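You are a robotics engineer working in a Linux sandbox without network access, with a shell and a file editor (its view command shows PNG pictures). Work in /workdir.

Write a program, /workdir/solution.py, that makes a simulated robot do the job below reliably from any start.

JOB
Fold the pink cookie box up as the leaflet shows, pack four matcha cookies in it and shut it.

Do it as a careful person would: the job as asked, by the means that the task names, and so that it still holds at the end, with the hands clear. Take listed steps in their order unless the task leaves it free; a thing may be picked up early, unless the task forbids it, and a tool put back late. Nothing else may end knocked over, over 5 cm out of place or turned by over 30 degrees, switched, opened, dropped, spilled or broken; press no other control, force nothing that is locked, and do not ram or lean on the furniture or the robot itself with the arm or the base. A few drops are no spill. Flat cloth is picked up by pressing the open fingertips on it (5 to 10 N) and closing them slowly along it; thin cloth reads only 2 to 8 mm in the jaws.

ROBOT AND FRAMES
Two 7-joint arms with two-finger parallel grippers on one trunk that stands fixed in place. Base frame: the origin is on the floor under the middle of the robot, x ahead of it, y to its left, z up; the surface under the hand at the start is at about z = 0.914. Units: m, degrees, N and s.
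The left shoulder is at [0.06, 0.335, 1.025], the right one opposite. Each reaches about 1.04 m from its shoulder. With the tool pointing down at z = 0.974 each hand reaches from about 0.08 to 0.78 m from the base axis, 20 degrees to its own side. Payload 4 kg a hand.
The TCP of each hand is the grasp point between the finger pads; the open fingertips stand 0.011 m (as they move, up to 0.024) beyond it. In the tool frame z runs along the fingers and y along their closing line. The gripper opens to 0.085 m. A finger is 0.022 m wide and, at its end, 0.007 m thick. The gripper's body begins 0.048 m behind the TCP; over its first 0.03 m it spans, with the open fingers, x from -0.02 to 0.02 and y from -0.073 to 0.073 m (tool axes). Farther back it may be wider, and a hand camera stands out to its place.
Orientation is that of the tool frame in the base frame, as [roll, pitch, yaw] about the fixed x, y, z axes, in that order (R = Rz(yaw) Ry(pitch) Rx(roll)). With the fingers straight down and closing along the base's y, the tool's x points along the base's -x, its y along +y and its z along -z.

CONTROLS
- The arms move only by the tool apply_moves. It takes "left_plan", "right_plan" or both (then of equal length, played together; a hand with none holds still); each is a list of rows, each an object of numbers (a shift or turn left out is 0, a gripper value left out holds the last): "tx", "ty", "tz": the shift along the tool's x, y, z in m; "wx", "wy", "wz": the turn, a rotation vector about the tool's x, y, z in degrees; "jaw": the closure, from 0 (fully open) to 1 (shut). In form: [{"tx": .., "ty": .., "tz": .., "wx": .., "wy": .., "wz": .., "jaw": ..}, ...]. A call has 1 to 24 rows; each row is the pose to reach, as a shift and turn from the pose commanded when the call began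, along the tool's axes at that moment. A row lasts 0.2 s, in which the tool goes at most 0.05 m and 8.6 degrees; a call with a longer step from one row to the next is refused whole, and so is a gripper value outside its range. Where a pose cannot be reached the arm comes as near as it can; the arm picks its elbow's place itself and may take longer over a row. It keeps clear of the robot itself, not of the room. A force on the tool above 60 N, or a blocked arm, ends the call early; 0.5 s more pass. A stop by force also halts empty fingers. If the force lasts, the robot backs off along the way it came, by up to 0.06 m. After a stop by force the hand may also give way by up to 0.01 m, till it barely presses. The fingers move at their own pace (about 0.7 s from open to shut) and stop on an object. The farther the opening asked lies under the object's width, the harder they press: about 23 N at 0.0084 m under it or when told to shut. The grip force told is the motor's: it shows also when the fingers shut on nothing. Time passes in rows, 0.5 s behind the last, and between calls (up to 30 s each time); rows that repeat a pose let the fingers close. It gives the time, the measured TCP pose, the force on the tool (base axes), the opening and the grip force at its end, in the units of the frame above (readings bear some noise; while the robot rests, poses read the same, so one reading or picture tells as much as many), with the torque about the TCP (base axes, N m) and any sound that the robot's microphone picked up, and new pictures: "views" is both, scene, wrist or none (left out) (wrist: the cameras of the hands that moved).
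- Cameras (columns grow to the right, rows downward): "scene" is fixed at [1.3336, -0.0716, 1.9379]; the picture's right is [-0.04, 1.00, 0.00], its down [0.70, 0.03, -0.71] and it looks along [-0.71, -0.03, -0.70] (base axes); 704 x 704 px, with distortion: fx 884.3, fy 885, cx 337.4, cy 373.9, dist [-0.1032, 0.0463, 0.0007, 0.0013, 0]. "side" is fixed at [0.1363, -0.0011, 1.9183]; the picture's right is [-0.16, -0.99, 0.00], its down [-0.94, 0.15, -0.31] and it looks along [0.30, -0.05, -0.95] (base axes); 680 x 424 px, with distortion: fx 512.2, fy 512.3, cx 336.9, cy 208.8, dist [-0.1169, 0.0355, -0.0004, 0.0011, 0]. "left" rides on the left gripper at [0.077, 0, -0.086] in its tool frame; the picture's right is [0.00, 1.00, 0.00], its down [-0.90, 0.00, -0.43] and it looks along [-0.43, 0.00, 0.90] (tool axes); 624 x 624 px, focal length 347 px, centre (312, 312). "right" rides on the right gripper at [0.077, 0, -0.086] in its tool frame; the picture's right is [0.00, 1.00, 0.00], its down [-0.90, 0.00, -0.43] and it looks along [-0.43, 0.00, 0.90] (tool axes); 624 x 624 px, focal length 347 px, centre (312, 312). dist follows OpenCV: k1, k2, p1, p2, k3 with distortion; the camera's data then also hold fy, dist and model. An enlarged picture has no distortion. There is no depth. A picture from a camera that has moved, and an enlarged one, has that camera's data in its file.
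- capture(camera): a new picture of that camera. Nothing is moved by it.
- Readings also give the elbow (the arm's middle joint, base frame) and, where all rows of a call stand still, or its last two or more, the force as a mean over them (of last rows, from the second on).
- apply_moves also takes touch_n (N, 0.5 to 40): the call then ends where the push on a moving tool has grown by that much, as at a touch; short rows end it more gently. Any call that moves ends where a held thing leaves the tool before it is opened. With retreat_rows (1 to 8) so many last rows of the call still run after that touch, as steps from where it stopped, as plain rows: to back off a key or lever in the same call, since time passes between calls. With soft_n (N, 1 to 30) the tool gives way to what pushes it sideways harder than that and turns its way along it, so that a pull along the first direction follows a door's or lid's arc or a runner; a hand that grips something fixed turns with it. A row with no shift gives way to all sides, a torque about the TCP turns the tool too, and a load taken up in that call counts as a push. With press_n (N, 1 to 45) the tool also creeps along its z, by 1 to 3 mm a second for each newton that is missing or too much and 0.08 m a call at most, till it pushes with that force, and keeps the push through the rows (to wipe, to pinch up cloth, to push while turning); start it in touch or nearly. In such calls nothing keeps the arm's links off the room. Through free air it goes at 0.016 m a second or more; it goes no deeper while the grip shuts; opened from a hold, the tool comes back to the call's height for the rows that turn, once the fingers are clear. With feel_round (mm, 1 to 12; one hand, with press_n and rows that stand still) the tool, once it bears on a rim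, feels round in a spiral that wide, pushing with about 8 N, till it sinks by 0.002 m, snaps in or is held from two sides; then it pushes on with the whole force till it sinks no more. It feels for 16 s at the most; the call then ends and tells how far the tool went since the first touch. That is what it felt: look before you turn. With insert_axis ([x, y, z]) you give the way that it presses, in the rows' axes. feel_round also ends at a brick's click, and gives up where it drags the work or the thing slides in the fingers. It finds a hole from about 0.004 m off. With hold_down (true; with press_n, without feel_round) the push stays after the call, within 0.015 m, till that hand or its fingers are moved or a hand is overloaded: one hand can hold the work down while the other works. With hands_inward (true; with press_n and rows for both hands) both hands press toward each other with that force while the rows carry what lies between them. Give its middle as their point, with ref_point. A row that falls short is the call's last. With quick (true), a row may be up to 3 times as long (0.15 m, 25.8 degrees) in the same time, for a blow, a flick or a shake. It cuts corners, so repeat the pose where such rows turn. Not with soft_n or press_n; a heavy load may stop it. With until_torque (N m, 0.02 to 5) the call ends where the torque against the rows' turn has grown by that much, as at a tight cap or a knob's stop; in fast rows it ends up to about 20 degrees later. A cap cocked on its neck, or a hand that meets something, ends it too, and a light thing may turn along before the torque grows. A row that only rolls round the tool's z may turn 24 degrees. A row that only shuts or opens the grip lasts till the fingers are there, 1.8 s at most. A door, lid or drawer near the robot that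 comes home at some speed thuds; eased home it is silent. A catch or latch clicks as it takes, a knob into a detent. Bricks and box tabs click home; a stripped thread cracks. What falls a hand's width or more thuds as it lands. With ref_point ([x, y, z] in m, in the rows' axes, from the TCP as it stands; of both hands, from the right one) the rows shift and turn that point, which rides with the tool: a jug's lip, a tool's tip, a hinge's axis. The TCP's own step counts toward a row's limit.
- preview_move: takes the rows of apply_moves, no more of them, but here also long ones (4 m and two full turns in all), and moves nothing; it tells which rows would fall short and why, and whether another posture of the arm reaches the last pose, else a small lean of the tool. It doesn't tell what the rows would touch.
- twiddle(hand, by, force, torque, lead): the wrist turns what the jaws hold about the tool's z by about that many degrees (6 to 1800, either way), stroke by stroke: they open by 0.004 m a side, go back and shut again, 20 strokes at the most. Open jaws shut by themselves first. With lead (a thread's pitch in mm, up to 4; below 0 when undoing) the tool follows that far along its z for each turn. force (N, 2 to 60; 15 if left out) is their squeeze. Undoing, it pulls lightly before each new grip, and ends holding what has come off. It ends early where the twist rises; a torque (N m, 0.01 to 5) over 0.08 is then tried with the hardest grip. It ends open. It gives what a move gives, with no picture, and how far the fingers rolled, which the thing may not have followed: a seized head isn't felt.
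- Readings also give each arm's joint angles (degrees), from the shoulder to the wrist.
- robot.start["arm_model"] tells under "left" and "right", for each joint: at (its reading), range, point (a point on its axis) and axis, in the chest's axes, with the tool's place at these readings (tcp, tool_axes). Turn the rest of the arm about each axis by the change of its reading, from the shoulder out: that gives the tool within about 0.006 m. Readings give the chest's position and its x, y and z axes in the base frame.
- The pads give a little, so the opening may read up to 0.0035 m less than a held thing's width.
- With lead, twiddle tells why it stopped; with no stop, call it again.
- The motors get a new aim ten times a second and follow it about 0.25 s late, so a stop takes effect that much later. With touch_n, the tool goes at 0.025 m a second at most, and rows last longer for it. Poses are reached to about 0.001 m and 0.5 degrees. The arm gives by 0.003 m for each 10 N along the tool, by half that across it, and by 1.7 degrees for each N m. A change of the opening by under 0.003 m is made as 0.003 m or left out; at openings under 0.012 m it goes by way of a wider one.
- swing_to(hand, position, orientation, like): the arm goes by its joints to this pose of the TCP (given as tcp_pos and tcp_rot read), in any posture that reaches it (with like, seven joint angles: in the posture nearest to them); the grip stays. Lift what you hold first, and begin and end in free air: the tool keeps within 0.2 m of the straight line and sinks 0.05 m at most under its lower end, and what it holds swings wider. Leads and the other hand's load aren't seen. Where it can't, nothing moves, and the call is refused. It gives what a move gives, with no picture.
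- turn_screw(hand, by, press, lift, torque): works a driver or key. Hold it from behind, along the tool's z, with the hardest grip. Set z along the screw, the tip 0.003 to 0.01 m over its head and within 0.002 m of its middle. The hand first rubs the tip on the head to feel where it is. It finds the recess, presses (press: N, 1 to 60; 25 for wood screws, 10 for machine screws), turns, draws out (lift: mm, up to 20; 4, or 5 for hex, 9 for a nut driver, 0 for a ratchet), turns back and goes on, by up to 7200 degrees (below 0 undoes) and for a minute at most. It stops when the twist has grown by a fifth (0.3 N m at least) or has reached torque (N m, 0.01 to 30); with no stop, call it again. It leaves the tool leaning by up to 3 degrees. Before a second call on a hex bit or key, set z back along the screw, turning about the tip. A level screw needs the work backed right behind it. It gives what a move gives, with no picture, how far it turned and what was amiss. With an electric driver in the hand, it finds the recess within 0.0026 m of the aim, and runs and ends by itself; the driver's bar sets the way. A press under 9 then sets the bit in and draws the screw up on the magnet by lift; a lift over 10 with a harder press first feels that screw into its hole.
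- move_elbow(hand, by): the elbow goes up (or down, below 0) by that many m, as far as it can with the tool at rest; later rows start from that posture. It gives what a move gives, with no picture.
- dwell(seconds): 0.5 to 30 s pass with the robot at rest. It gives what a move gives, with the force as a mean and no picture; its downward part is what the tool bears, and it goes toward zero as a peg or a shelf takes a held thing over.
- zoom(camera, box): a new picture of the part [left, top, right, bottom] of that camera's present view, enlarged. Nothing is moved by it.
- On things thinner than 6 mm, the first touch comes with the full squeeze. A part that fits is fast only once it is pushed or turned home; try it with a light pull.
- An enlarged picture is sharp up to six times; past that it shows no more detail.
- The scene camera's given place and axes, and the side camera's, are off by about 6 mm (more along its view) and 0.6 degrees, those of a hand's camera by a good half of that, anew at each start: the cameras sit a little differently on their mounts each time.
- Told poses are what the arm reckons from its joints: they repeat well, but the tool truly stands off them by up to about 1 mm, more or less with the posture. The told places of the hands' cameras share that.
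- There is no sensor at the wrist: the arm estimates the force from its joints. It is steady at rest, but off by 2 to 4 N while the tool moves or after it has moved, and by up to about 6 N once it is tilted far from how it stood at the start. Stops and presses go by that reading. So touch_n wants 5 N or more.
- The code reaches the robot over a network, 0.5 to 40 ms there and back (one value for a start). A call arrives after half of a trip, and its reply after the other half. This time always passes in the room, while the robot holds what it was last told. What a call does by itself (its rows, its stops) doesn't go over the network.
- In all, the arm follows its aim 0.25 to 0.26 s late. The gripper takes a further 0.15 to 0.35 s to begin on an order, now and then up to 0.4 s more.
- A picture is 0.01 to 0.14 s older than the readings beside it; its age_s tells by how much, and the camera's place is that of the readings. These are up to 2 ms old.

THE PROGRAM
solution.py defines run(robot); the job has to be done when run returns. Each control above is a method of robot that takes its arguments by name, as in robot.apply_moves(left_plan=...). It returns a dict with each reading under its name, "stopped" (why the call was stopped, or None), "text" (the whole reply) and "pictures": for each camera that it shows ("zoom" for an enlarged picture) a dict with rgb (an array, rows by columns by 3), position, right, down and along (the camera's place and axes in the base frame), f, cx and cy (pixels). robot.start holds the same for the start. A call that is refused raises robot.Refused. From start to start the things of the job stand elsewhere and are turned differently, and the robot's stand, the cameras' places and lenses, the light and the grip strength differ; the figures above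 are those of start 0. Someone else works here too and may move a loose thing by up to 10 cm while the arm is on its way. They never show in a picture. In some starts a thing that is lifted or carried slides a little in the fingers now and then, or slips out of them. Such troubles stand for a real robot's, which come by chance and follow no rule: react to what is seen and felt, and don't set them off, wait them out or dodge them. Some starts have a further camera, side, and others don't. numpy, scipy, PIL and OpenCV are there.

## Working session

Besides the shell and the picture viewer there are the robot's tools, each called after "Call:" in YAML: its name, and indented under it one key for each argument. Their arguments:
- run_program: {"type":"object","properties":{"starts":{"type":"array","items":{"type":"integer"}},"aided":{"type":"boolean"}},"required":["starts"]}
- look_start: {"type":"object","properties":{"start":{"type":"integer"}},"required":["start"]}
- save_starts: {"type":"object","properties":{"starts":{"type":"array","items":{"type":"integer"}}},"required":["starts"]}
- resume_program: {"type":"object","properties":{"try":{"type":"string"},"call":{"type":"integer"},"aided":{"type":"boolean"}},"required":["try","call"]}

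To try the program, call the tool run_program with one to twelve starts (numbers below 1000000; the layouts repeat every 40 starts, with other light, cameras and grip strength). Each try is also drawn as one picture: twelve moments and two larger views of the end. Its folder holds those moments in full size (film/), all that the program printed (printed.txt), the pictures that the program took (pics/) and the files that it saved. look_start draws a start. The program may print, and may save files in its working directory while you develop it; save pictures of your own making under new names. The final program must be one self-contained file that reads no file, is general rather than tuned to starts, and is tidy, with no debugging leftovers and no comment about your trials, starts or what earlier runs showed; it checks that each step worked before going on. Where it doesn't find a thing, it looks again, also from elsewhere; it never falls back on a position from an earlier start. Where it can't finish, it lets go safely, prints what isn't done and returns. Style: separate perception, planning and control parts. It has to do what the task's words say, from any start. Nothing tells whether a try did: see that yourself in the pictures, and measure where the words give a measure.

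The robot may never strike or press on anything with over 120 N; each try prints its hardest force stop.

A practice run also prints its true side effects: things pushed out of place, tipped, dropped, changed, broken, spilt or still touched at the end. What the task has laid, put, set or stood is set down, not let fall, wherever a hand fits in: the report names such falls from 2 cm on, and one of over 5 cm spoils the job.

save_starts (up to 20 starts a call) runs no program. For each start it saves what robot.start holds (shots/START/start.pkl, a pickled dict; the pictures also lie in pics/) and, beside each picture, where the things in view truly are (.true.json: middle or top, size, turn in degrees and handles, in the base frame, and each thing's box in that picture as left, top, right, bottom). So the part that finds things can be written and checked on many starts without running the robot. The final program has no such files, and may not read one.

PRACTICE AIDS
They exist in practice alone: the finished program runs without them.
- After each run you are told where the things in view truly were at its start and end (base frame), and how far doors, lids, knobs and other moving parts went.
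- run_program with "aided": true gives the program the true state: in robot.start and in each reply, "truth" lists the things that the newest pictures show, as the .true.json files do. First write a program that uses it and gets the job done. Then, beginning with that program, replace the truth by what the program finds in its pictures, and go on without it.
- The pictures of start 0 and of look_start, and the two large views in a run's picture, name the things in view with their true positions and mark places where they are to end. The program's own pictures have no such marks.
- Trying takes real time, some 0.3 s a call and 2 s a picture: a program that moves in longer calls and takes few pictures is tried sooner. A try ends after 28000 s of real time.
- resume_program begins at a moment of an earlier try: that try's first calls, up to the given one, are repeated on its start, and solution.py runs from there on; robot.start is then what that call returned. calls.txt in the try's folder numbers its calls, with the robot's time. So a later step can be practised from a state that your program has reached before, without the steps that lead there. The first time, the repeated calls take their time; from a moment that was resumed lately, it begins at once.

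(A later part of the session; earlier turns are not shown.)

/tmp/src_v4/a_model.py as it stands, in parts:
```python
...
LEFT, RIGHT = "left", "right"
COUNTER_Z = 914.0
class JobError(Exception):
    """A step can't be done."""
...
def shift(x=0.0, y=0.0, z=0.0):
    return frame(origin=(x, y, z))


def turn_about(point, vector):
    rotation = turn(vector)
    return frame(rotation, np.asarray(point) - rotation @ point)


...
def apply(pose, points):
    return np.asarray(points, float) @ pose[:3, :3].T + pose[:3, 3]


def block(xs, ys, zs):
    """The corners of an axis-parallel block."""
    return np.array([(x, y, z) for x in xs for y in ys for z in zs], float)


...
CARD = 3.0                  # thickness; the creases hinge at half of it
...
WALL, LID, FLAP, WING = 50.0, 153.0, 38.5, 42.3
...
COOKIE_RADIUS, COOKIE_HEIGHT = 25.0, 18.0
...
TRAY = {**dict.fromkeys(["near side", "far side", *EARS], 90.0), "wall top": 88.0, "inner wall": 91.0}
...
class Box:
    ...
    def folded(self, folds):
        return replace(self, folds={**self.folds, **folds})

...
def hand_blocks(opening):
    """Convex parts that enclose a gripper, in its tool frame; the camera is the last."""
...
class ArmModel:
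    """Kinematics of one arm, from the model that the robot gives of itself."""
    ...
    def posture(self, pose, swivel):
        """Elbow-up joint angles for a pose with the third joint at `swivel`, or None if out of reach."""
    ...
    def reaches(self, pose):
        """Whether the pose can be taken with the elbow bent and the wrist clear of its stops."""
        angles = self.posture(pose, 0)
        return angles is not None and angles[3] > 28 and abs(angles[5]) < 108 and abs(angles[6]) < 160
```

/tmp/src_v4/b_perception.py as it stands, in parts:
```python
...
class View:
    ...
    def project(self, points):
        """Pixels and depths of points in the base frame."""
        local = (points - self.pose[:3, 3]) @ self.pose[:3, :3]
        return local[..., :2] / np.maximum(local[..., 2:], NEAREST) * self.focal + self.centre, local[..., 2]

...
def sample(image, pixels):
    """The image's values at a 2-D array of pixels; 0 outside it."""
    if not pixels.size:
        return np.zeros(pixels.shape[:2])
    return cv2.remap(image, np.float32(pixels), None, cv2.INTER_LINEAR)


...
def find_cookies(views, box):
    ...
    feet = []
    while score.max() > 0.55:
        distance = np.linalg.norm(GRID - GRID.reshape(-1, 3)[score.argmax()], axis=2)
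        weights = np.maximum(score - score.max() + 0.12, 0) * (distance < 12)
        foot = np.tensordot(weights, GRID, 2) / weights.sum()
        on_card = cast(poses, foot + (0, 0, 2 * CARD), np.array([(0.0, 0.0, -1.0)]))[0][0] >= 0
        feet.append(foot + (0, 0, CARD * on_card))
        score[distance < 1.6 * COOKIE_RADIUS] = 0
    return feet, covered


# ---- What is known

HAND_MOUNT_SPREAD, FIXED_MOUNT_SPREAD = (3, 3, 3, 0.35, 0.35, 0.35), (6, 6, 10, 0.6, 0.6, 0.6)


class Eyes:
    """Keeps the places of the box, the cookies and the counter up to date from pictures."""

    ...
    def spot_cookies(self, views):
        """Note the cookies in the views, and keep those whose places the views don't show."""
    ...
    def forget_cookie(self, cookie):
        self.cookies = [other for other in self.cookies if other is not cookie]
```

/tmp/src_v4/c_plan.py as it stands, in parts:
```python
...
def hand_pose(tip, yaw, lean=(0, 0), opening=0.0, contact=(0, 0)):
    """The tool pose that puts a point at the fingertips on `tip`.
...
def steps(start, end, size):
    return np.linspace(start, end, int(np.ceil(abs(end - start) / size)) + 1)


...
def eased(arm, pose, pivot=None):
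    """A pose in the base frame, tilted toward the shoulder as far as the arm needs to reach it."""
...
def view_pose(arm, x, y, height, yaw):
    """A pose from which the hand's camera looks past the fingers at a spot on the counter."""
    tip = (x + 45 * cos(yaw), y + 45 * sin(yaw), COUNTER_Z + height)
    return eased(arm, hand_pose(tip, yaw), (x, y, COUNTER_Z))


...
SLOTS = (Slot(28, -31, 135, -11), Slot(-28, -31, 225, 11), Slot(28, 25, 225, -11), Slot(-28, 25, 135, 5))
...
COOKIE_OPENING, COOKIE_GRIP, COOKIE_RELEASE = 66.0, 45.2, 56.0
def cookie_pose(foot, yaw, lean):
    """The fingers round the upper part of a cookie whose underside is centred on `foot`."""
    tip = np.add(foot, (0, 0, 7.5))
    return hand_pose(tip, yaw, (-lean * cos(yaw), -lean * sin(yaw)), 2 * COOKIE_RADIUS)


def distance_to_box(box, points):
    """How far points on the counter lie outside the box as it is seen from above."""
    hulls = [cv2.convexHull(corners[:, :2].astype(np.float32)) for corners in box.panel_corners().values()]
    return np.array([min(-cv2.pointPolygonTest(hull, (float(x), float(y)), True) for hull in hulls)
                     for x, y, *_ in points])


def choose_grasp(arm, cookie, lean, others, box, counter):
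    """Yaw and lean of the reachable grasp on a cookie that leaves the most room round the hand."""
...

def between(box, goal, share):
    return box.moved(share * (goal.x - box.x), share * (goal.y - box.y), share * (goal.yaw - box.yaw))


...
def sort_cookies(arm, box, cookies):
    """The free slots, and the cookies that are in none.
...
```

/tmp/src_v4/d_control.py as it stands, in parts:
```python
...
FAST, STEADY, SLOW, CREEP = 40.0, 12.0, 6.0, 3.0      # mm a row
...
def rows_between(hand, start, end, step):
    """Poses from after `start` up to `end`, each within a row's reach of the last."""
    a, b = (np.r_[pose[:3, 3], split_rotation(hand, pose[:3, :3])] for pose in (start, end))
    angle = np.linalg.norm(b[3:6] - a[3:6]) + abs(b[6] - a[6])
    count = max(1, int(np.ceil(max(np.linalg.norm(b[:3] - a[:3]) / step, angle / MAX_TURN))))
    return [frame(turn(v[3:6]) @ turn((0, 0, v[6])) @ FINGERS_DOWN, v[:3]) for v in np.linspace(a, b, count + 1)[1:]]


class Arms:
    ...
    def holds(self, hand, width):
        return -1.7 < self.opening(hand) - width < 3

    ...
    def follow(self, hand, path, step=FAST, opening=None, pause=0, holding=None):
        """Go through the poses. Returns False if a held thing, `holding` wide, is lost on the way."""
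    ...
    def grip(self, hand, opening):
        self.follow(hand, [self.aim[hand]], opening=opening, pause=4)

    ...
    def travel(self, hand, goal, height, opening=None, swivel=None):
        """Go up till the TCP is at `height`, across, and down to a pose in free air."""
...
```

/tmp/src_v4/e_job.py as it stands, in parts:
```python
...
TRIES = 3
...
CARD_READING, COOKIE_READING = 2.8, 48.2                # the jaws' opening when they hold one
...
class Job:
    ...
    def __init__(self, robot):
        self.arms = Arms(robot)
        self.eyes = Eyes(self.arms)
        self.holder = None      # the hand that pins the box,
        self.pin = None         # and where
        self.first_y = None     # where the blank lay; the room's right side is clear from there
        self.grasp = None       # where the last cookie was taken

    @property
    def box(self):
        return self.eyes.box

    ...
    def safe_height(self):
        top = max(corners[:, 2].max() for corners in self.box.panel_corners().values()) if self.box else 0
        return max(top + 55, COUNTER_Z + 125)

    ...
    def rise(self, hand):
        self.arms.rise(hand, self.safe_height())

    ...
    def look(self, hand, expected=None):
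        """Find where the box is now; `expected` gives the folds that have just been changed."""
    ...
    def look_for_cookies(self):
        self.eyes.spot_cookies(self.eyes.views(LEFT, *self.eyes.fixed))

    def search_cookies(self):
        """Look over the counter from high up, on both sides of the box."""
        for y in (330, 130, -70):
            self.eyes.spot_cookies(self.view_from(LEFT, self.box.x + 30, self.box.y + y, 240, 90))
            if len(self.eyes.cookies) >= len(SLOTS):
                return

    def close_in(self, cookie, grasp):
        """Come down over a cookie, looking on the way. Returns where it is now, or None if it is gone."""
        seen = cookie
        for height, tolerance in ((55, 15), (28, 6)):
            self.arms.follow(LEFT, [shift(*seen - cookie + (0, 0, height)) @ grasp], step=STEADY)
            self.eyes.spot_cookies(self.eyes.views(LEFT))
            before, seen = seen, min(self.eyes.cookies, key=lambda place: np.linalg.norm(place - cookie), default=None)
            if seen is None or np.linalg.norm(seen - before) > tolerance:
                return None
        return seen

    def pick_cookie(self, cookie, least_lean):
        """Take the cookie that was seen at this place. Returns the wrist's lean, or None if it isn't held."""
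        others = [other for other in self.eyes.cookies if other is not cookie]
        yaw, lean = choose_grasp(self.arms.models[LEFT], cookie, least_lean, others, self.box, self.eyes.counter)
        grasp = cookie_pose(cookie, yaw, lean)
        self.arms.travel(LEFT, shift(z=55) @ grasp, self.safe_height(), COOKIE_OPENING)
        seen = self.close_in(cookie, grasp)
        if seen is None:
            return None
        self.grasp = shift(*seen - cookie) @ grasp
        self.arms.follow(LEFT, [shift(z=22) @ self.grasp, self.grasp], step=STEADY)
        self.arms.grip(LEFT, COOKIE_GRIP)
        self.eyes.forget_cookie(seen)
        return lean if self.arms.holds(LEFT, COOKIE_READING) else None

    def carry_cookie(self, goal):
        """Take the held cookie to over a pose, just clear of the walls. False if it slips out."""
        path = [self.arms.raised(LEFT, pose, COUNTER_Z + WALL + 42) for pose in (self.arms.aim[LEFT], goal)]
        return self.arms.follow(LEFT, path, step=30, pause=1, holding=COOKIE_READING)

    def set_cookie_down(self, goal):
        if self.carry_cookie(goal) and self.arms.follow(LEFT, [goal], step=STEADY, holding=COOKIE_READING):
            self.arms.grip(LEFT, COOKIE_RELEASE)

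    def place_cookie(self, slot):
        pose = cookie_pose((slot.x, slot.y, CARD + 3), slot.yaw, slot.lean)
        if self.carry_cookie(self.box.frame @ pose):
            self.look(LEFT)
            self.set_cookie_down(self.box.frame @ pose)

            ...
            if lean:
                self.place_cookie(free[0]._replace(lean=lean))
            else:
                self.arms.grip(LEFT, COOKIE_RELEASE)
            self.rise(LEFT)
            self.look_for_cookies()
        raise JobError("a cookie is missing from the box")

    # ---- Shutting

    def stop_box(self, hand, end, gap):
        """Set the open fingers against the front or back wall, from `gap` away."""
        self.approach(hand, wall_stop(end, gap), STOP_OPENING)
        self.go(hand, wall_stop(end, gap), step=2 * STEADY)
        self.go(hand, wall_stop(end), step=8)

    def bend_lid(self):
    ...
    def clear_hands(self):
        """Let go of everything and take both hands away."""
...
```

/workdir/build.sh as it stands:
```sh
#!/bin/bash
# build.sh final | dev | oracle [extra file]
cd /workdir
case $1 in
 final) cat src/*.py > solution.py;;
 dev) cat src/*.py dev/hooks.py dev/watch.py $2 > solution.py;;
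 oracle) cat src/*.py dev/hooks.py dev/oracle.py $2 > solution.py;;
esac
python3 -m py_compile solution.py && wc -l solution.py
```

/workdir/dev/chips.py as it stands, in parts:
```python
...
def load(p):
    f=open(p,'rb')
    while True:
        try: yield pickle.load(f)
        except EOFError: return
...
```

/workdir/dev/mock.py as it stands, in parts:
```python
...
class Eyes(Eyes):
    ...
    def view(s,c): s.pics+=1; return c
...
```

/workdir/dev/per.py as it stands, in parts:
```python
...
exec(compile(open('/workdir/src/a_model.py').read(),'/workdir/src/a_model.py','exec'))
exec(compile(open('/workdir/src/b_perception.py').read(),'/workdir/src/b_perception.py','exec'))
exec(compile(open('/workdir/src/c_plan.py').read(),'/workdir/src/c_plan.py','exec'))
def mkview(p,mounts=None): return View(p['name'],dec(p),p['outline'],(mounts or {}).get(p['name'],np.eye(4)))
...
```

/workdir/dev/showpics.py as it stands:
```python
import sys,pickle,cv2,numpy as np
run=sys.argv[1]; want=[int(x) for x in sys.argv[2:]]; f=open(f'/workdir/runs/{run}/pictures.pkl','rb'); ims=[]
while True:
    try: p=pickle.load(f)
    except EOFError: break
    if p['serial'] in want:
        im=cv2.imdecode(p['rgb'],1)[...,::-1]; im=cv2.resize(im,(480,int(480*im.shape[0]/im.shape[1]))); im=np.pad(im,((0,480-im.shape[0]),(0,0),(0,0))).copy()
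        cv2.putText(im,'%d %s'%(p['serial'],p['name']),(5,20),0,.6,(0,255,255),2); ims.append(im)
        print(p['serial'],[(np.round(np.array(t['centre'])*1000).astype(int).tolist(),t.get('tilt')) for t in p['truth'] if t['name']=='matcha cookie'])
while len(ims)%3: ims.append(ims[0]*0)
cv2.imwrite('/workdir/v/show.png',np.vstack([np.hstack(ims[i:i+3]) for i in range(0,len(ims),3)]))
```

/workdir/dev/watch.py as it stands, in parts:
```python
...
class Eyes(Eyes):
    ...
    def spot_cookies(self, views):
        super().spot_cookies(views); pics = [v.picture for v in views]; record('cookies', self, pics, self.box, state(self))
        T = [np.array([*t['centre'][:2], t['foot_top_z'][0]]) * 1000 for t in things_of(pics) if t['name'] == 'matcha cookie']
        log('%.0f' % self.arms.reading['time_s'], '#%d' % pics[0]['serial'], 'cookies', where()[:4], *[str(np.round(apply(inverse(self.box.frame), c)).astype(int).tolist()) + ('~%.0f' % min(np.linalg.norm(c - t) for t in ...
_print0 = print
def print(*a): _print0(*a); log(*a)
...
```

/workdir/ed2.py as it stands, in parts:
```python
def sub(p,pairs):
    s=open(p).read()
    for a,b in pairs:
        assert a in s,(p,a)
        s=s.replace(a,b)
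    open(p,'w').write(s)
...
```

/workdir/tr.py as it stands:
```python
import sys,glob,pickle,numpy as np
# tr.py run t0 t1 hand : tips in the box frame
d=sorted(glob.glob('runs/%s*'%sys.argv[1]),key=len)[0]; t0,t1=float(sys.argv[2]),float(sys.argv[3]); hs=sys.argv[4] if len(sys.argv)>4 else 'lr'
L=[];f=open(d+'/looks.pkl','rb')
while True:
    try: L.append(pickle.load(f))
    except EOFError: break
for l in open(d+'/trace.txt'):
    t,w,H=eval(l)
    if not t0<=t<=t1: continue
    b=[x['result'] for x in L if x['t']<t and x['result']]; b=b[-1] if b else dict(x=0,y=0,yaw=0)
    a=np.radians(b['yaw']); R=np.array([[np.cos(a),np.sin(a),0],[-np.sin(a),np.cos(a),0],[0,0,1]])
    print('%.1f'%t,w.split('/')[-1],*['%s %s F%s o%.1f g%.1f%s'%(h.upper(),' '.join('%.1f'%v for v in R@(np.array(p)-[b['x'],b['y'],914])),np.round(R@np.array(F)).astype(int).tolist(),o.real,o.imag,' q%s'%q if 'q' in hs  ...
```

```bash
cd /workdir && python3 - <<'E'
from ed2 import *
sub('src/b_perception.py',[
('''    return feet, covered

''','''    return feet, covered


def shows_chips(view, foot):
    """Whether a close view shows the cookie on this foot lying flat with its chips up."""
    spots = block(range(-18, 19), range(-18, 19), (COOKIE_HEIGHT,))
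    pixels = view.project(foot + spots[np.hypot(spots[:, 0], spots[:, 1]) < 18])[0]
    return 0.05 < np.mean(sample(view.matcha, pixels[None]) < 0.5) < 0.33

''')])
sub('src/c_plan.py',[
('''def between(box, goal, share):
''','''def at_carrying_height(box, pose):
    """The pose at which a held cookie just clears the others or, near the box, its walls."""
    height = np.interp(distance_to_box(box, [pose[:3, 3]])[0], (50, 80), (WALL + 42, COOKIE_HEIGHT + 36))
    return shift(z=COUNTER_Z + height - pose[2, 3]) @ pose


def quarter_turns(foot):
    """Two paths from grip to release: one stands an overturned cookie on edge, the other lays it chips up."""
    def turned(pose, angle, height):
        return shift(z=height) @ turn_about(foot + (0, 0, COOKIE_HEIGHT / 2), (angle, 0, 0)) @ pose

    first, last = (hand_pose(foot + (0, -6 * np.sign(lean), 11), 270, (0, lean), 2 * COOKIE_RADIUS) for lean in (40, -50))
    on_edge = COOKIE_RADIUS - COOKIE_HEIGHT / 2
    return ([first, *[turned(first, angle, 24) for angle in steps(0, 90, 7.5)], turned(first, 90, on_edge + 1.5)],
            [turned(last, -90, on_edge), *[turned(last, angle, 24) for angle in steps(-90, 0, 7.5)], turned(last, 0, 2)])


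def turning_place(box, counter, cookie, others):
    """The nearest place to a cookie that leaves the hand room to turn it over, or else the freest."""
    def room(place):
        gaps = [np.hypot(other[0] - place[0], max(0, abs(other[1] - place[1] - 35) - 95)) for other in others]
        return min(gaps + [100])

    x = np.clip(box.x - 20, counter.edge + 70, counter.back - 200)
    places = block((x - 30, x + 20, x + 70), box.y + np.array([210, 260, 310]), (COUNTER_Z,))
    return max(places, key=lambda place: room(place) - np.linalg.norm(place - cookie) / 50)


def between(box, goal, share):
''')])
between('src/e_job.py','    def close_in(self','    # ---- Shutting','''    def close_in(self, cookie, grasp):
        """Come down over a cookie, looking on the way.

        Returns where it is now, or None if it is gone, and whether its chips are up.
        """
        self.arms.travel(LEFT, shift(z=55) @ grasp, self.safe_height(), COOKIE_OPENING)
        seen = cookie
        for height, tolerance in ((55, 15), (28, 6)):
            self.arms.follow(LEFT, [shift(*seen - cookie + (0, 0, height)) @ grasp], step=STEADY)
            views = self.eyes.views(LEFT)
            self.eyes.spot_cookies(views)
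            before, seen = seen, min(self.eyes.cookies, key=lambda place: np.linalg.norm(place - cookie), default=None)
            if seen is None or np.linalg.norm(seen - before) > tolerance:
                return None, False
        return seen, shows_chips(views[0], seen)

    def grip_cookie(self, *path):
        """Go to the last of the poses and grip there. False if no cookie is held."""
        self.grasp = path[-1]
        self.arms.follow(LEFT, list(path), step=STEADY)
        self.arms.grip(LEFT, COOKIE_GRIP)
        if self.arms.holds(LEFT, COOKIE_READING):
            return True
        self.arms.grip(LEFT, COOKIE_RELEASE)
        return False

    def carry_cookie(self, goal):
        """Take the held cookie to over a pose. False if it slips out."""
        poses = [self.arms.aim[LEFT]] + rows_between(LEFT, self.arms.aim[LEFT], goal, 15)
        path = [eased(self.arms.models[LEFT], at_carrying_height(self.box, pose)) for pose in poses]
        return self.arms.follow(LEFT, path, step=20, pause=1, holding=COOKIE_READING)

    def set_cookie_down(self, goal):
        if self.carry_cookie(goal) and self.arms.follow(LEFT, [goal], step=STEADY, holding=COOKIE_READING):
            self.arms.grip(LEFT, COOKIE_RELEASE)

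    def place_cookie(self, slot):
        pose = cookie_pose((slot.x, slot.y, CARD + 3), slot.yaw, slot.lean)
        if self.carry_cookie(self.box.frame @ pose):
            self.look(LEFT)
            self.set_cookie_down(self.box.frame @ pose)

    def turn_cookie_over(self, cookie):
        turns = quarter_turns(cookie)
        self.arms.travel(LEFT, shift(z=40) @ turns[0][0], self.safe_height(), COOKIE_OPENING)
        for grasp, *path in turns:
            if not (self.grip_cookie(grasp) and self.arms.follow(LEFT, path, step=SLOW, holding=COOKIE_READING)):
                break
            self.arms.grip(LEFT, COOKIE_RELEASE)
        self.arms.follow(LEFT, [shift(z=40) @ self.arms.aim[LEFT]], step=STEADY)
        self.arms.travel(LEFT, view_pose(self.arms.models[LEFT], *cookie[:2], 150, 270), self.safe_height())

    def fetch_cookie(self, cookie, slot, insist):
        """Take a cookie one step on: into the slot or, if its chips are down and we insist, toward being upright."""
        others = [other for other in self.eyes.cookies if other is not cookie]
        yaw, lean = choose_grasp(self.arms.models[LEFT], cookie, slot.lean, others, self.box, self.eyes.counter)
        seen, upright = self.close_in(cookie, cookie_pose(cookie, yaw, lean))
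        if seen is None:
            return
        self.eyes.forget_cookie(seen)
        grasp = cookie_pose(seen, yaw, lean)
        place = None if upright or not insist else turning_place(self.box, self.eyes.counter, seen, others)
        if place is not None and np.linalg.norm(place - seen) < 20:
            self.turn_cookie_over(seen)
        elif self.grip_cookie(shift(z=22) @ grasp, grasp):
            if place is None:
                self.place_cookie(slot._replace(lean=lean))
            else:
                self.set_cookie_down(cookie_pose(place + (0, 0, 3), 180, lean))

    def pack_cookies(self):
        self.look_for_cookies()
        for rounds_left in range(5 * len(SLOTS), -1, -1):
            if len(self.eyes.cookies) < len(SLOTS):
                self.search_cookies()
            free, loose = sort_cookies(self.arms.models[LEFT], self.box, self.eyes.cookies)
            if not free:
                return
            if not loose or not rounds_left:
                raise JobError("a cookie is missing from the box")
            self.fetch_cookie(loose[0], free[0], insist=rounds_left > TRIES * len(free))
            self.rise(LEFT)
            self.look_for_cookies()

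''')
E
./build.sh final; python3 - <<'E'
import sys,pickle,numpy as np
sys.path.insert(0,'/workdir'); import solution as S
st=pickle.load(open('/workdir/shots/50/start.pkl','rb')); arm=S.ArmModel(st,'left')
for x in (340,400,460,530,600):
    row=[]
    for y in (-20,50,130,210,290):
        P=[p for t in S.quarter_turns(np.array([x,y,914.])) for p in t]
        A=[arm.posture(p,-3) for p in P]
        row.append('%d/%d j6 %s'%(sum(arm.reaches(p) for p in P),len(P),[int(f([a[k] for a in A if a is not None])) for k,f in((5,min),(5,max),(6,min),(6,max))]))
    print(x,*row)
P=S.quarter_turns(np.array([0,0,0.]))
for p in (P[0][0],P[0][-1],P[1][0],P[1][-1]): print([round(S.apply(p,b)[:,2].min(),1) for b in S.hand_blocks(50)])
E
```

```text
1850 solution.py
340 24/30 j6 [37, 112, -154, -61] 28/30 j6 [43, 109, -156, -54] 30/30 j6 [49, 99, -156, -47] 30/30 j6 [54, 91, -156, -41] 30/30 j6 [56, 83, -155, -36]
400 24/30 j6 [41, 107, -148, -65] 26/30 j6 [46, 111, -149, -58] 30/30 j6 [51, 101, -151, -51] 30/30 j6 [55, 92, -150, -46] 30/30 j6 [58, 84, -150, -41]
460 22/30 j6 [45, 113, -141, -69] 25/30 j6 [50, 112, -142, -63] 30/30 j6 [55, 103, -144, -56] 30/30 j6 [58, 94, -145, -51] 30/30 j6 [60, 86, -144, -46]
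530 20/30 j6 [50, 111, -134, -75] 24/30 j6 [54, 107, -133, -68] 30/30 j6 [60, 108, -136, -62] 30/30 j6 [63, 98, -137, -57] 30/30 j6 [65, 90, -137, -53]
600 16/30 j6 [57, 108, -126, -81] 20/30 j6 [60, 112, -125, -74] 24/30 j6 [65, 113, -125, -68] 30/30 j6 [69, 103, -128, -63] 30/30 j6 [71, 94, -129, -59]
[np.float64(3.9), np.float64(30.3), np.float64(3.9), np.float64(30.3), np.float64(39.3), np.float64(31.7)]
[np.float64(12.1), np.float64(32.2), np.float64(12.1), np.float64(32.2), np.float64(35.6), np.float64(89.1)]
[np.float64(11.9), np.float64(38.3), np.float64(11.9), np.float64(38.3), np.float64(47.3), np.float64(39.7)]
[np.float64(4.6), np.float64(24.7), np.float64(4.6), np.float64(24.7), np.float64(28.1), np.float64(81.6)]
```

```bash
cd /workdir && python3 - <<'E'
from ed2 import *
between('src/c_plan.py','def quarter_turns','def between(box','''def quarter_turns(foot):
    """Two paths from grip to release: one stands an overturned cookie on edge, the other lays it chips up."""
    def flat(lean):
        return hand_pose(foot + (0, -6 * np.sign(lean), 11), 270, (0, lean), 2 * COOKIE_RADIUS)

    def turned(pose, angle, height):
        return shift(z=height) @ turn_about(foot + (0, 0, COOKIE_HEIGHT / 2), (angle, 0, 0)) @ pose

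    first, last, on_edge = flat(40), flat(-50), COOKIE_RADIUS - COOKIE_HEIGHT / 2
    return ([first, *[turned(first, a, 24) for a in steps(0, 90, 7.5)], turned(first, 90, on_edge + 1.5)],
            [turned(last, -90, on_edge), *[turned(last, a, 24) for a in steps(-90, 0, 7.5)], turned(last, 0, 2)])


def turning_place(box, counter, cookie, others):
    """The nearest place to a cookie that leaves the hand room to turn it over, or else the freest."""
    def room(place):
        gaps = [np.hypot(other[0] - place[0], max(0, abs(other[1] - place[1] - 35) - 95)) for other in others]
        return min(gaps + [100])

    xs = np.clip(box.x + np.array([-50, 0, 50]), counter.edge + 45, max(530, counter.edge + 90))
    places = block(xs, max(box.y + 210, 150) + np.array([0, 50, 100]), (COUNTER_Z,))
    return max(places, key=lambda place: room(place) - np.linalg.norm(place - cookie) / 50)


''')
sub('src/e_job.py',[
('''        self.arms.travel(LEFT, view_pose(self.arms.models[LEFT], *cookie[:2], 150, 270), self.safe_height())
''',''),
('''        turns = quarter_turns(cookie)
''','''        self.turns_left -= 1
        turns = quarter_turns(cookie)
'''),
('''        self.grasp = None       # where the last cookie was taken
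''','''        self.grasp = None       # where the last cookie was taken
        self.turns_left = 4     # how often cookies may still be turned over
''')])
between('src/e_job.py','    def fetch_cookie','    # ---- Shutting','''    def fetch_cookie(self, cookie, slot):
        """Put a cookie in the slot. One that lies chips down is first taken to a free place, and turned over there."""
        others = [other for other in self.eyes.cookies if other is not cookie]
        yaw, lean = choose_grasp(self.arms.models[LEFT], cookie, slot.lean, others, self.box, self.eyes.counter)
        seen, chips_up = self.close_in(cookie, cookie_pose(cookie, yaw, lean))
        if seen is None:
            return
        self.eyes.forget_cookie(seen)
        grasp, place = cookie_pose(seen, yaw, lean), turning_place(self.box, self.eyes.counter, seen, others)
        if chips_up or not self.turns_left:
            if self.grip_cookie(shift(z=22) @ grasp, grasp):
                self.place_cookie(slot._replace(lean=lean))
        elif np.linalg.norm(place - seen) < 20:
            self.turn_cookie_over(seen)
        elif self.grip_cookie(shift(z=22) @ grasp, grasp):
            self.set_cookie_down(cookie_pose(place + (0, 0, 3), 180, lean))

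    def pack_cookies(self):
        for _ in range(5 * len(SLOTS)):
            self.look_for_cookies()
            if len(self.eyes.cookies) < len(SLOTS):
                self.search_cookies()
            free, loose = sort_cookies(self.arms.models[LEFT], self.box, self.eyes.cookies)
            if not free:
                return
            if not loose:
                break
            self.fetch_cookie(loose[0], free[0])
            self.rise(LEFT)
        raise JobError("a cookie is missing from the box")

''')
sub('dev/watch.py',[('''[int(x) for''','''[int(x) for''')] if False else [])
sub('dev/watch.py',[("""('~%.0f' % min(np.linalg.norm(c - t) for t in T) if T else '') for c in self.cookies])""","""('~%.0f' % min(np.linalg.norm(c - t) for t in T) if T else '') for c in self.cookies], *['TILT%d' % t['tilt'] for t in pics[0]['truth'] if t['name'] == 'matcha cookie' and t['tilt'] > 20])""")])
E
grep -c . runs/059_start50/calls.txt; python3 resume.py 059_start50 625.8 - <<'E'
e.fixed = ['scene']
job.pack_cookies(); job.clear_hands()
E
```

```text
490
1951 solution.py
059_start50 371 ['371', '625.8', 's', 'capture']
```

```bash
cd /workdir && sed -n 365,373p runs/059_start50/calls.txt
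```

```text
365 619.7 s apply_moves
366 619.7 s capture
367 620.9 s apply_moves
368 622.9 s apply_moves
369 624.4 s apply_moves
370 625.8 s apply_moves
371 625.8 s capture
372 625.9 s capture
373 628.8 s apply_moves
```

Call:
resume_program:
  try: "059_start50"
  call: 370
  aided: true

```text
start 50: the program ran to its end; ended at 786 s after 109 calls; force stops 0; side effects: none; picture: runs/060_start50/film.png
truly, at the start (base frame, m): pink cookie box middle [0.591, -0.133, 0.915], turned 148.0 degrees; matcha cookie middle [0.535, 0.091, 0.923], turned -3.0 degrees; pink cookie box inside top [0.59, -0.134, 0.917], turned 148.0 degrees; matcha cookie middle [0.752, 0.099, 0.923], turned 103.0 degrees; matcha cookie middle [0.516, 0.166, 0.923], turned -78.0 degrees; matcha cookie middle [0.643, 0.109, 0.923], turned 50.0 degrees; pink cookie box right back ear middle [0.448, -0.169, 0.915], turned to 0.0 degrees (shut 90.0, open 0.0); pink cookie box right side middle [0.504, -0.079, 0.915], turned to -0.0 degrees (shut 90.0, open 0.0); pink cookie box right lid wing middle [0.402, -0.264, 0.915], turned to 0.0 degrees (shut 90.0, open 0.0); pink cookie box back wall middle [0.534, -0.223, 0.915], turned to -0.0 degrees (shut 90.0, open 0.0); pink cookie box lid middle [0.481, -0.31, 0.915], turned to -0.0 degrees (shut 90.0, open 0.0); pink cookie box right front ear middle [0.561, 0.012, 0.915], turned to -0.0 degrees (shut 90.0, open 0.0); pink cookie box left back ear middle [0.621, -0.276, 0.915], turned to 0.0 degrees (shut 90.0, open 0.0); pink cookie box lid flap middle [0.43, -0.392, 0.915], turned to 0.0 degrees (shut 90.0, open 0.0); pink cookie box left lid wing middle [0.557, -0.36, 0.915], turned to 0.0 degrees (shut 90.0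, open 0.0); pink cookie box front wall middle [0.647, -0.042, 0.915], turned to -0.0 degrees (shut 90.0, open 0.0)
truly, at the end (base frame, m): pink cookie box middle [0.546, -0.111, 0.915], turned -179.0 degrees; matcha cookie middle [0.576, -0.086, 0.926], turned -171.0 degrees; pink cookie box inside top [0.546, -0.113, 0.917], turned -179.0 degrees; matcha cookie middle [0.575, -0.14, 0.926], turned 21.0 degrees; matcha cookie middle [0.521, -0.141, 0.926], turned 72.0 degrees; matcha cookie middle [0.519, -0.086, 0.926], turned -106.0 degrees; pink cookie box right lid wing middle [0.479, -0.282, 1.013], turned to 97.8 degrees (shut 90.0, open 0.0); pink cookie box lid flap middle [0.55, -0.346, 1.065], turned to 58.4 degrees (shut 90.0, open 0.0); pink cookie box lid middle [0.549, -0.29, 0.996], turned to -0.2 degrees (shut 90.0, open 0.0); pink cookie box left lid wing middle [0.618, -0.279, 1.013], turned to 97.1 degrees (shut 90.0, open 0.0); pink cookie box right back ear middle [0.499, -0.19, 0.941], turned to 89.4 degrees (shut 90.0, open 0.0); pink cookie box back wall middle [0.548, -0.212, 0.932], turned to 39.6 degrees (shut 90.0, open 0.0); pink cookie box right side middle [0.469, -0.112, 0.941], turned to 89.6 degrees (shut 90.0, open 0.0); pink cookie box left back ear middle [0.596, -0.188, 0.941], turned to 90.5 degrees (shut 90.0, open 0.0)
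truly, parts that move: pink cookie box right back ear turns from 90 (shut) to 0 (open) degrees: 0 at the start, -26 to 155.3 on the way, 89.4 at the end; pink cookie box right side turns from 90 (shut) to 0 (open) degrees: -0 at the start, -0 to 145.5 on the way, 89.6 at the end; pink cookie box right lid wing turns from 90 (shut) to 0 (open) degrees: 0 at the start, 0 to 166.8 on the way, 97.8 at the end; pink cookie box back wall turns from 90 (shut) to 0 (open) degrees: -0 at the start, -0.1 to 90.4 on the way, 39.6 at the end; pink cookie box lid turns from 90 (shut) to 0 (open) degrees: -0 at the start, -0.3 to 0.1 on the way, -0.2 at the end; pink cookie box right front ear turns from 90 (shut) to 0 (open) degrees: -0 at the start, -26.1 to 148.4 on the way, 89.6 at the end; pink cookie box left back ear turns from 90 (shut) to 0 (open) degrees: 0 at the start, -26.3 to 158 on the way, 90.5 at the end; pink cookie box lid flap turns from 90 (shut) to 0 (open) degrees: 0 at the start, 0 to 102.8 on the way, 58.4 at the end
```

```bash
cd /workdir && cut -c1-170 runs/060_start50/log.txt; python3 tr.py 060_start50 640 700 l | cut -c1-100 | grep -v "close_in\|rise"
```

```text
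626 #1 cookies pack [-8, 200, 0]~4 [99, 217, 0]~3 [-25, 275, 0]~4 [245, 301, 0]~4 TILT175
630 #3 cookies fetc [244, 303, 0]~4 [-8, 200, 0]~4 [99, 217, 0]~3 [-25, 275, 0]~4 TILT175
631 #4 cookies fetc [244, 303, 0]~4 [-8, 200, 0]~4 [99, 217, 0]~3 [-25, 275, 0]~4 TILT175
643 #5 cookies pack [-8, 203, 0]~1 [101, 219, 0]~1 [6, 360, 0]~4 [-25, 279, 0]~1 TILT175
647 #7 cookies fetc [99, 221, 0]~1 [-8, 203, 0]~1 [6, 360, 0]~4 [-25, 279, 0]~1 TILT175
648 #8 cookies fetc [99, 221, 0]~1 [-8, 203, 0]~1 [6, 360, 0]~4 [-25, 279, 0]~1 TILT175
656 #9 fetch_cookie/place_cookie OK (546 -109 1.0) err 0.4 1.4 0.2 0.91 [148, 128]  fw=87/89 nwg=86
664 #11 cookies pack [6, 352, 0]~7 [-7, 196, 0]~4 [-25, 272, 0]~4 [26, -30, 3]~2 TILT175
668 #13 cookies fetc [-10, 202, 0]~2 [6, 361, 0]~5 [-25, 272, 0]~4 [26, -30, 3]~2 TILT175
669 #14 cookies fetc [-11, 202, 0]~3 [6, 361, 0]~5 [-25, 272, 0]~4 [26, -30, 3]~2 TILT175
678 #15 fetch_cookie/place_cookie OK (546 -111 1.2) err -0.3 -0.6 0.4 0.89 [88, 107] 
686 #17 cookies pack [8, 354, 0]~7 [-23, 275, 0]~4 [-26, -30, 3]~1 [29, -30, 3]~1 TILT175
691 #19 cookies fetc [-23, 278, 0]~1 [5, 362, 0]~5 [-26, -30, 3]~1 [29, -30, 3]~1 TILT175
692 #20 cookies fetc [-24, 277, 0]~1 [5, 362, 0]~5 [-26, -30, 3]~1 [29, -30, 3]~1 TILT175
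723 #21 cookies pack [-23, 275, 0]~3 [5, 360, 0]~3 [-26, -30, 3]~1 [29, -30, 3]~1
738 #23 cookies fetc [3, 363, 0]~1 [-24, 278, 0]~0 [-26, -30, 3]~1 [29, -30, 3]~1
739 #24 cookies fetc [3, 363, 0]~1 [-24, 278, 0]~0 [-26, -30, 3]~1 [29, -30, 3]~1
749 #25 fetch_cookie/place_cookie OK (547 -111 1.0) err 1.1 -0.3 0.2 0.93 [57, 154] 
757 #27 cookies pack [-25, 274, 0]~4 [29, 24, 3]~1 [28, -32, 3]~3 [-25, -34, 3]~5
762 #29 cookies fetc [-28, 279, 0]~2 [29, 24, 3]~1 [28, -32, 3]~3 [-25, -34, 3]~5
763 #30 cookies fetc [-28, 279, 0]~2 [29, 24, 3]~1 [28, -32, 3]~3 [-25, -34, 3]~5
771 #31 fetch_cookie/place_cookie OK (546 -109 1.2) err -0.0 1.4 0.5 0.90 [88, 108]  nwg=88
778 #33 cookies pack [-27, 25, 3]~2 [-27, -31, 3]~1 [30, 25, 3]~2 [28, -31, 3]~1
641.6 set_cookie_down L -1.2 361.6 12.3 F[0, 0, -1] o55.9 g0.1
649.5 grip_cookie L 98.9 220.9 11.0 F[1, 0, -1] o66.0 g0.0
651.4 grip_cookie L 99.2 220.7 7.6 F[1, 0, 1] o49.2 g8.8
656.4 carry_cookie L 26.8 -31.3 70.8 F[0, 0, -3] o49.2 g9.6
658.7 carry_cookie L 26.6 -30.7 71.3 F[1, -1, -3] o49.2 g9.2
660.2 set_cookie_down L 27.0 -30.4 12.6 F[1, -1, -2] o49.2 g9.6
662.0 set_cookie_down L 26.7 -30.2 14.3 F[1, -1, -2] o56.4 g0.2
670.7 grip_cookie L -10.8 201.7 11.5 F[0, 0, 0] o66.5 g0.0
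672.8 grip_cookie L -11.4 202.1 7.9 F[0, -1, 1] o48.3 g6.7
677.6 carry_cookie L -28.9 -32.0 72.1 F[1, 1, -2] o48.3 g6.9
680.0 carry_cookie L -28.7 -31.5 71.7 F[0, 0, -2] o48.3 g7.3
681.5 set_cookie_down L -28.3 -30.8 14.0 F[0, 0, -3] o48.3 g7.0
683.5 set_cookie_down L -28.2 -30.5 15.3 F[0, 0, -2] o55.7 g0.0
694.3 turn_cookie_over L 3.7 362.0 204.6 F[0, 0, -3] o65.5 g0.0
699.4 turn_cookie_over L 4.3 358.2 52.6 F[0, -1, -3] o65.5 g0.0
```

```bash
cd /workdir && python3 tr.py 060_start50 699 724 l | cut -c1-100; python3 dev/showpics.py 060_start50 4 5 20 21 24 33
```

```text
699.4 turn_cookie_over L 4.3 358.2 52.6 F[0, -1, -3] o65.5 g0.0
700.8 grip_cookie L 4.1 357.9 13.4 F[-1, 1, -2] o65.5 g0.0
702.9 grip_cookie L 4.2 355.9 10.9 F[0, 1, -2] o49.7 g11.5
707.0 turn_cookie_over L 4.8 359.4 20.3 F[-1, 1, 0] o49.2 g11.1
708.9 turn_cookie_over L 4.8 358.3 21.2 F[-1, 1, 0] o56.4 g0.1
712.0 grip_cookie L 4.2 364.8 20.4 F[1, 1, -2] o56.4 g0.0
714.1 grip_cookie L 4.2 363.9 19.4 F[1, 1, -1] o49.2 g9.3
718.3 turn_cookie_over L 4.6 367.7 12.8 F[-1, 0, 2] o49.2 g9.6
720.2 turn_cookie_over L 4.5 366.6 13.7 F[-1, 0, 2] o56.4 g0.1
721.5 turn_cookie_over L 4.4 366.4 54.4 F[-1, 1, -1] o56.4 g0.0
723.0 rise L 4.0 366.5 209.5 F[-2, -1, 0] o56.4 g0.0
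4 [([787, 193, 922], 175), ([516, 166, 923], 0), ([643, 109, 923], 0), ([535, 91, 923], 0)]
5 [([545, 249, 922], 175), ([516, 166, 923], 0), ([643, 109, 923], 0), ([535, 91, 923], 0)]
20 [([545, 249, 922], 175), ([575, -140, 926], 0), ([521, -141, 926], 0), ([516, 166, 923], 0)]
21 [([542, 251, 923], 0), ([575, -140, 926], 0), ([521, -141, 926], 0), ([516, 166, 923], 0)]
24 [([542, 251, 923], 0), ([575, -140, 926], 0), ([521, -141, 926], 0), ([516, 166, 923], 0)]
33 [([576, -86, 926], 0), ([575, -140, 926], 0), ([521, -141, 926], 0), ([519, -86, 926], 0)]
```

View /workdir/v/show.png

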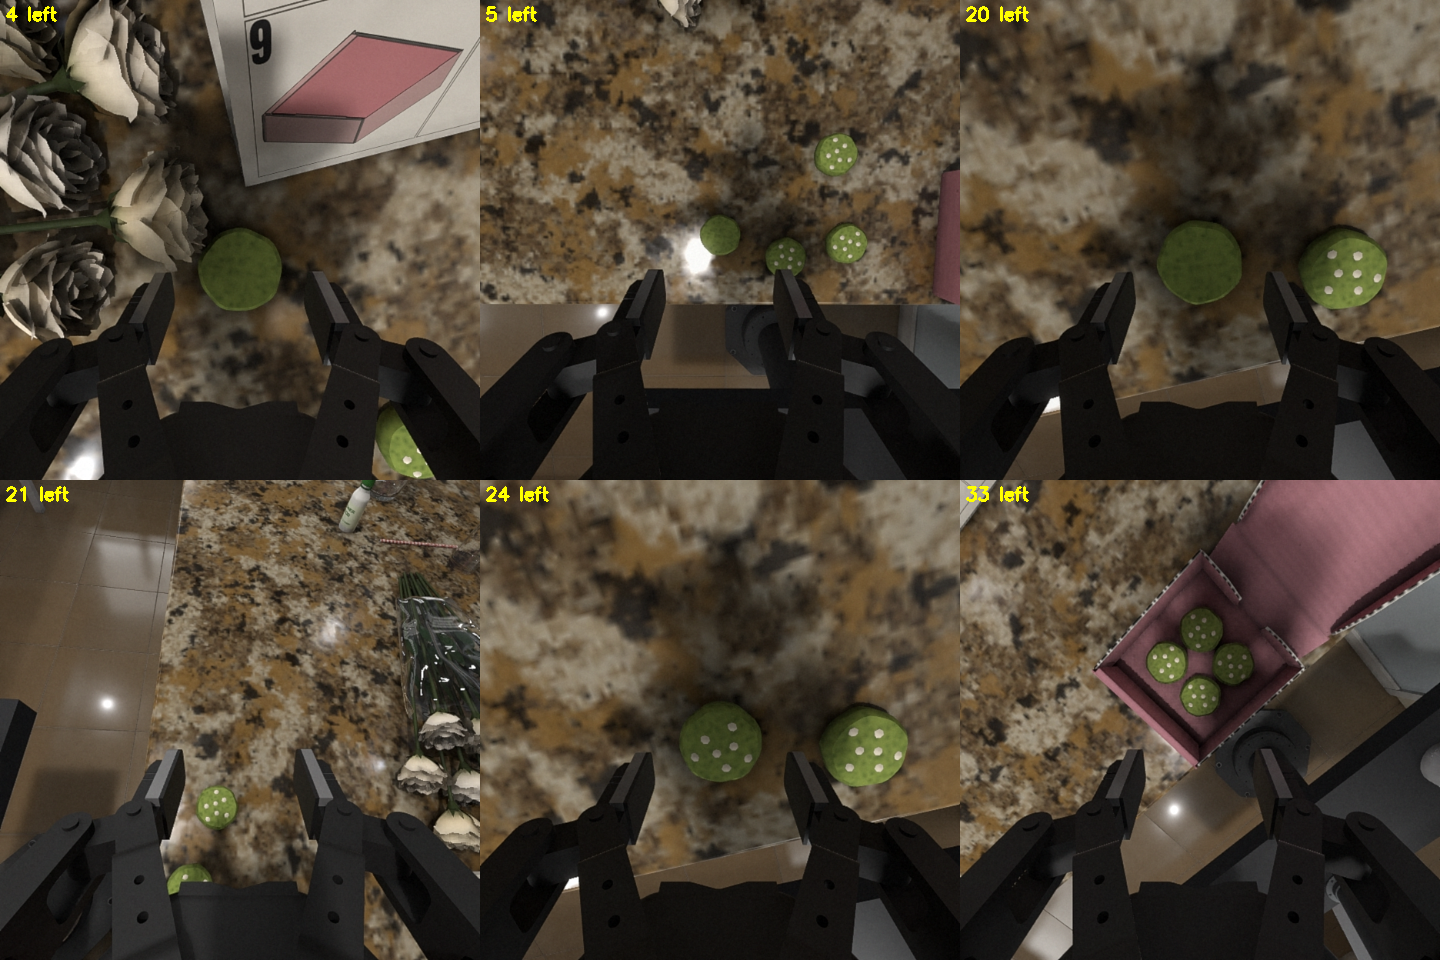

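```bash
cd /workdir; python3 resume.py 057_start0 661.4 - <<'E'
e.box = replace(e.box.folded(TRAY), locked=True)
job.pack_cookies(); job.clear_hands()
E
awk '$2>659.5 && $2<662' runs/057_start0/calls.txt
```

```text
1951 solution.py
057_start0 461 ['461', '661.4', 's', 'capture']
458 660.1 s apply_moves
459 661.4 s apply_moves
460 661.4 s capture
461 661.4 s capture
462 661.5 s capture
```

Call:
resume_program:
  try: "057_start0"
  call: 459
  aided: true

```text
start 0: the program ran to its end; ended at 948 s after 205 calls; force stops 0; side effects: none; picture: runs/061_start0/film.png
truly, at the start (base frame, m): pink cookie box middle [0.445, -0.122, 0.915], turned -153.0 degrees; matcha cookie middle [0.443, 0.211, 0.923], turned -16.0 degrees; pink cookie box inside top [0.446, -0.124, 0.917], turned -153.0 degrees; matcha cookie middle [0.627, 0.112, 0.923], turned 112.0 degrees; matcha cookie middle [0.365, 0.103, 0.923], turned -78.0 degrees; matcha cookie middle [0.538, 0.09, 0.923], turned 72.0 degrees; pink cookie box right back ear middle [0.403, -0.263, 0.915], turned to 0.0 degrees (shut 90.0, open 0.0); pink cookie box right side middle [0.354, -0.168, 0.915], turned to -0.0 degrees (shut 90.0, open 0.0); pink cookie box back wall middle [0.493, -0.218, 0.915], turned to -0.0 degrees (shut 90.0, open 0.0); pink cookie box right lid wing middle [0.459, -0.352, 0.915], turned to 0.0 degrees (shut 90.0, open 0.0); pink cookie box lid middle [0.539, -0.308, 0.915], turned to 0.0 degrees (shut 90.0, open 0.0); pink cookie box right front ear middle [0.306, -0.072, 0.915], turned to -0.0 degrees (shut 90.0, open 0.0); pink cookie box left back ear middle [0.584, -0.171, 0.915], turned to 0.0 degrees (shut 90.0, open 0.0); pink cookie box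 left side middle [0.536, -0.076, 0.915], turned to -0.0 degrees (shut 90.0, open 0.0); pink cookie box front wall middle [0.397, -0.027, 0.915], turned to -0.0 degrees (shut 90.0, open 0.0); pink cookie box inner wall middle [0.372, 0.023, 0.915], turned to 0.0 degrees (shut 90.0, open 0.0)
truly, at the end (base frame, m): pink cookie box middle [0.454, -0.104, 0.915], turned -180.0 degrees; matcha cookie middle [0.484, -0.134, 0.926], turned 67.0 degrees; pink cookie box inside top [0.454, -0.106, 0.917], turned -180.0 degrees; matcha cookie middle [0.426, -0.135, 0.926], turned 147.0 degrees; matcha cookie middle [0.484, -0.081, 0.925], turned -172.0 degrees; matcha cookie middle [0.427, -0.079, 0.926], turned -108.0 degrees; pink cookie box lid flap middle [0.455, -0.34, 1.063], turned to 61.3 degrees (shut 90.0, open 0.0); pink cookie box right lid wing middle [0.385, -0.275, 1.012], turned to 96.9 degrees (shut 90.0, open 0.0); pink cookie box lid middle [0.455, -0.284, 0.995], turned to -0.4 degrees (shut 90.0, open 0.0); pink cookie box left lid wing middle [0.524, -0.274, 1.012], turned to 96.8 degrees (shut 90.0, open 0.0); pink cookie box right back ear middle [0.405, -0.182, 0.941], turned to 90.6 degrees (shut 90.0, open 0.0); pink cookie box back wall middle [0.454, -0.205, 0.931], turned to 39.3 degrees (shut 90.0, open 0.0); pink cookie box left back ear middle [0.503, -0.182, 0.941], turned to 90.7 degrees (shut 90.0, open 0.0); pink cookie box right side middle [0.377, -0.105, 0.941], turned to 89.5 degrees (shut 90.0, open 0.0); white rose middle [0.702, 0.536, 0.93], turned -103.0 degrees; white rose middle [0.726, 0.572, 0.942], turned -143.0 degrees
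truly, parts that move: pink cookie box right back ear turns from 90 (shut) to 0 (open) degrees: 0 at the start, -25.6 to 157.6 on the way, 90.6 at the end; pink cookie box right side turns from 90 (shut) to 0 (open) degrees: -0 at the start, -0 to 145.3 on the way, 89.5 at the end; pink cookie box back wall turns from 90 (shut) to 0 (open) degrees: -0 at the start, -0.1 to 90.4 on the way, 39.3 at the end; pink cookie box right lid wing turns from 90 (shut) to 0 (open) degrees: 0 at the start, 0 to 165.6 on the way, 96.9 at the end; pink cookie box lid turns from 90 (shut) to 0 (open) degrees: 0 at the start, -0.4 to 0.1 on the way, -0.4 at the end; pink cookie box right front ear turns from 90 (shut) to 0 (open) degrees: -0 at the start, -25.6 to 150.3 on the way, 89.6 at the end; pink cookie box left back ear turns from 90 (shut) to 0 (open) degrees: 0 at the start, -27.9 to 157.9 on the way, 90.7 at the end; pink cookie box left side turns from 90 (shut) to 0 (open) degrees: -0 at the start, -0 to 146.5 on the way, 89.5 at the end
```

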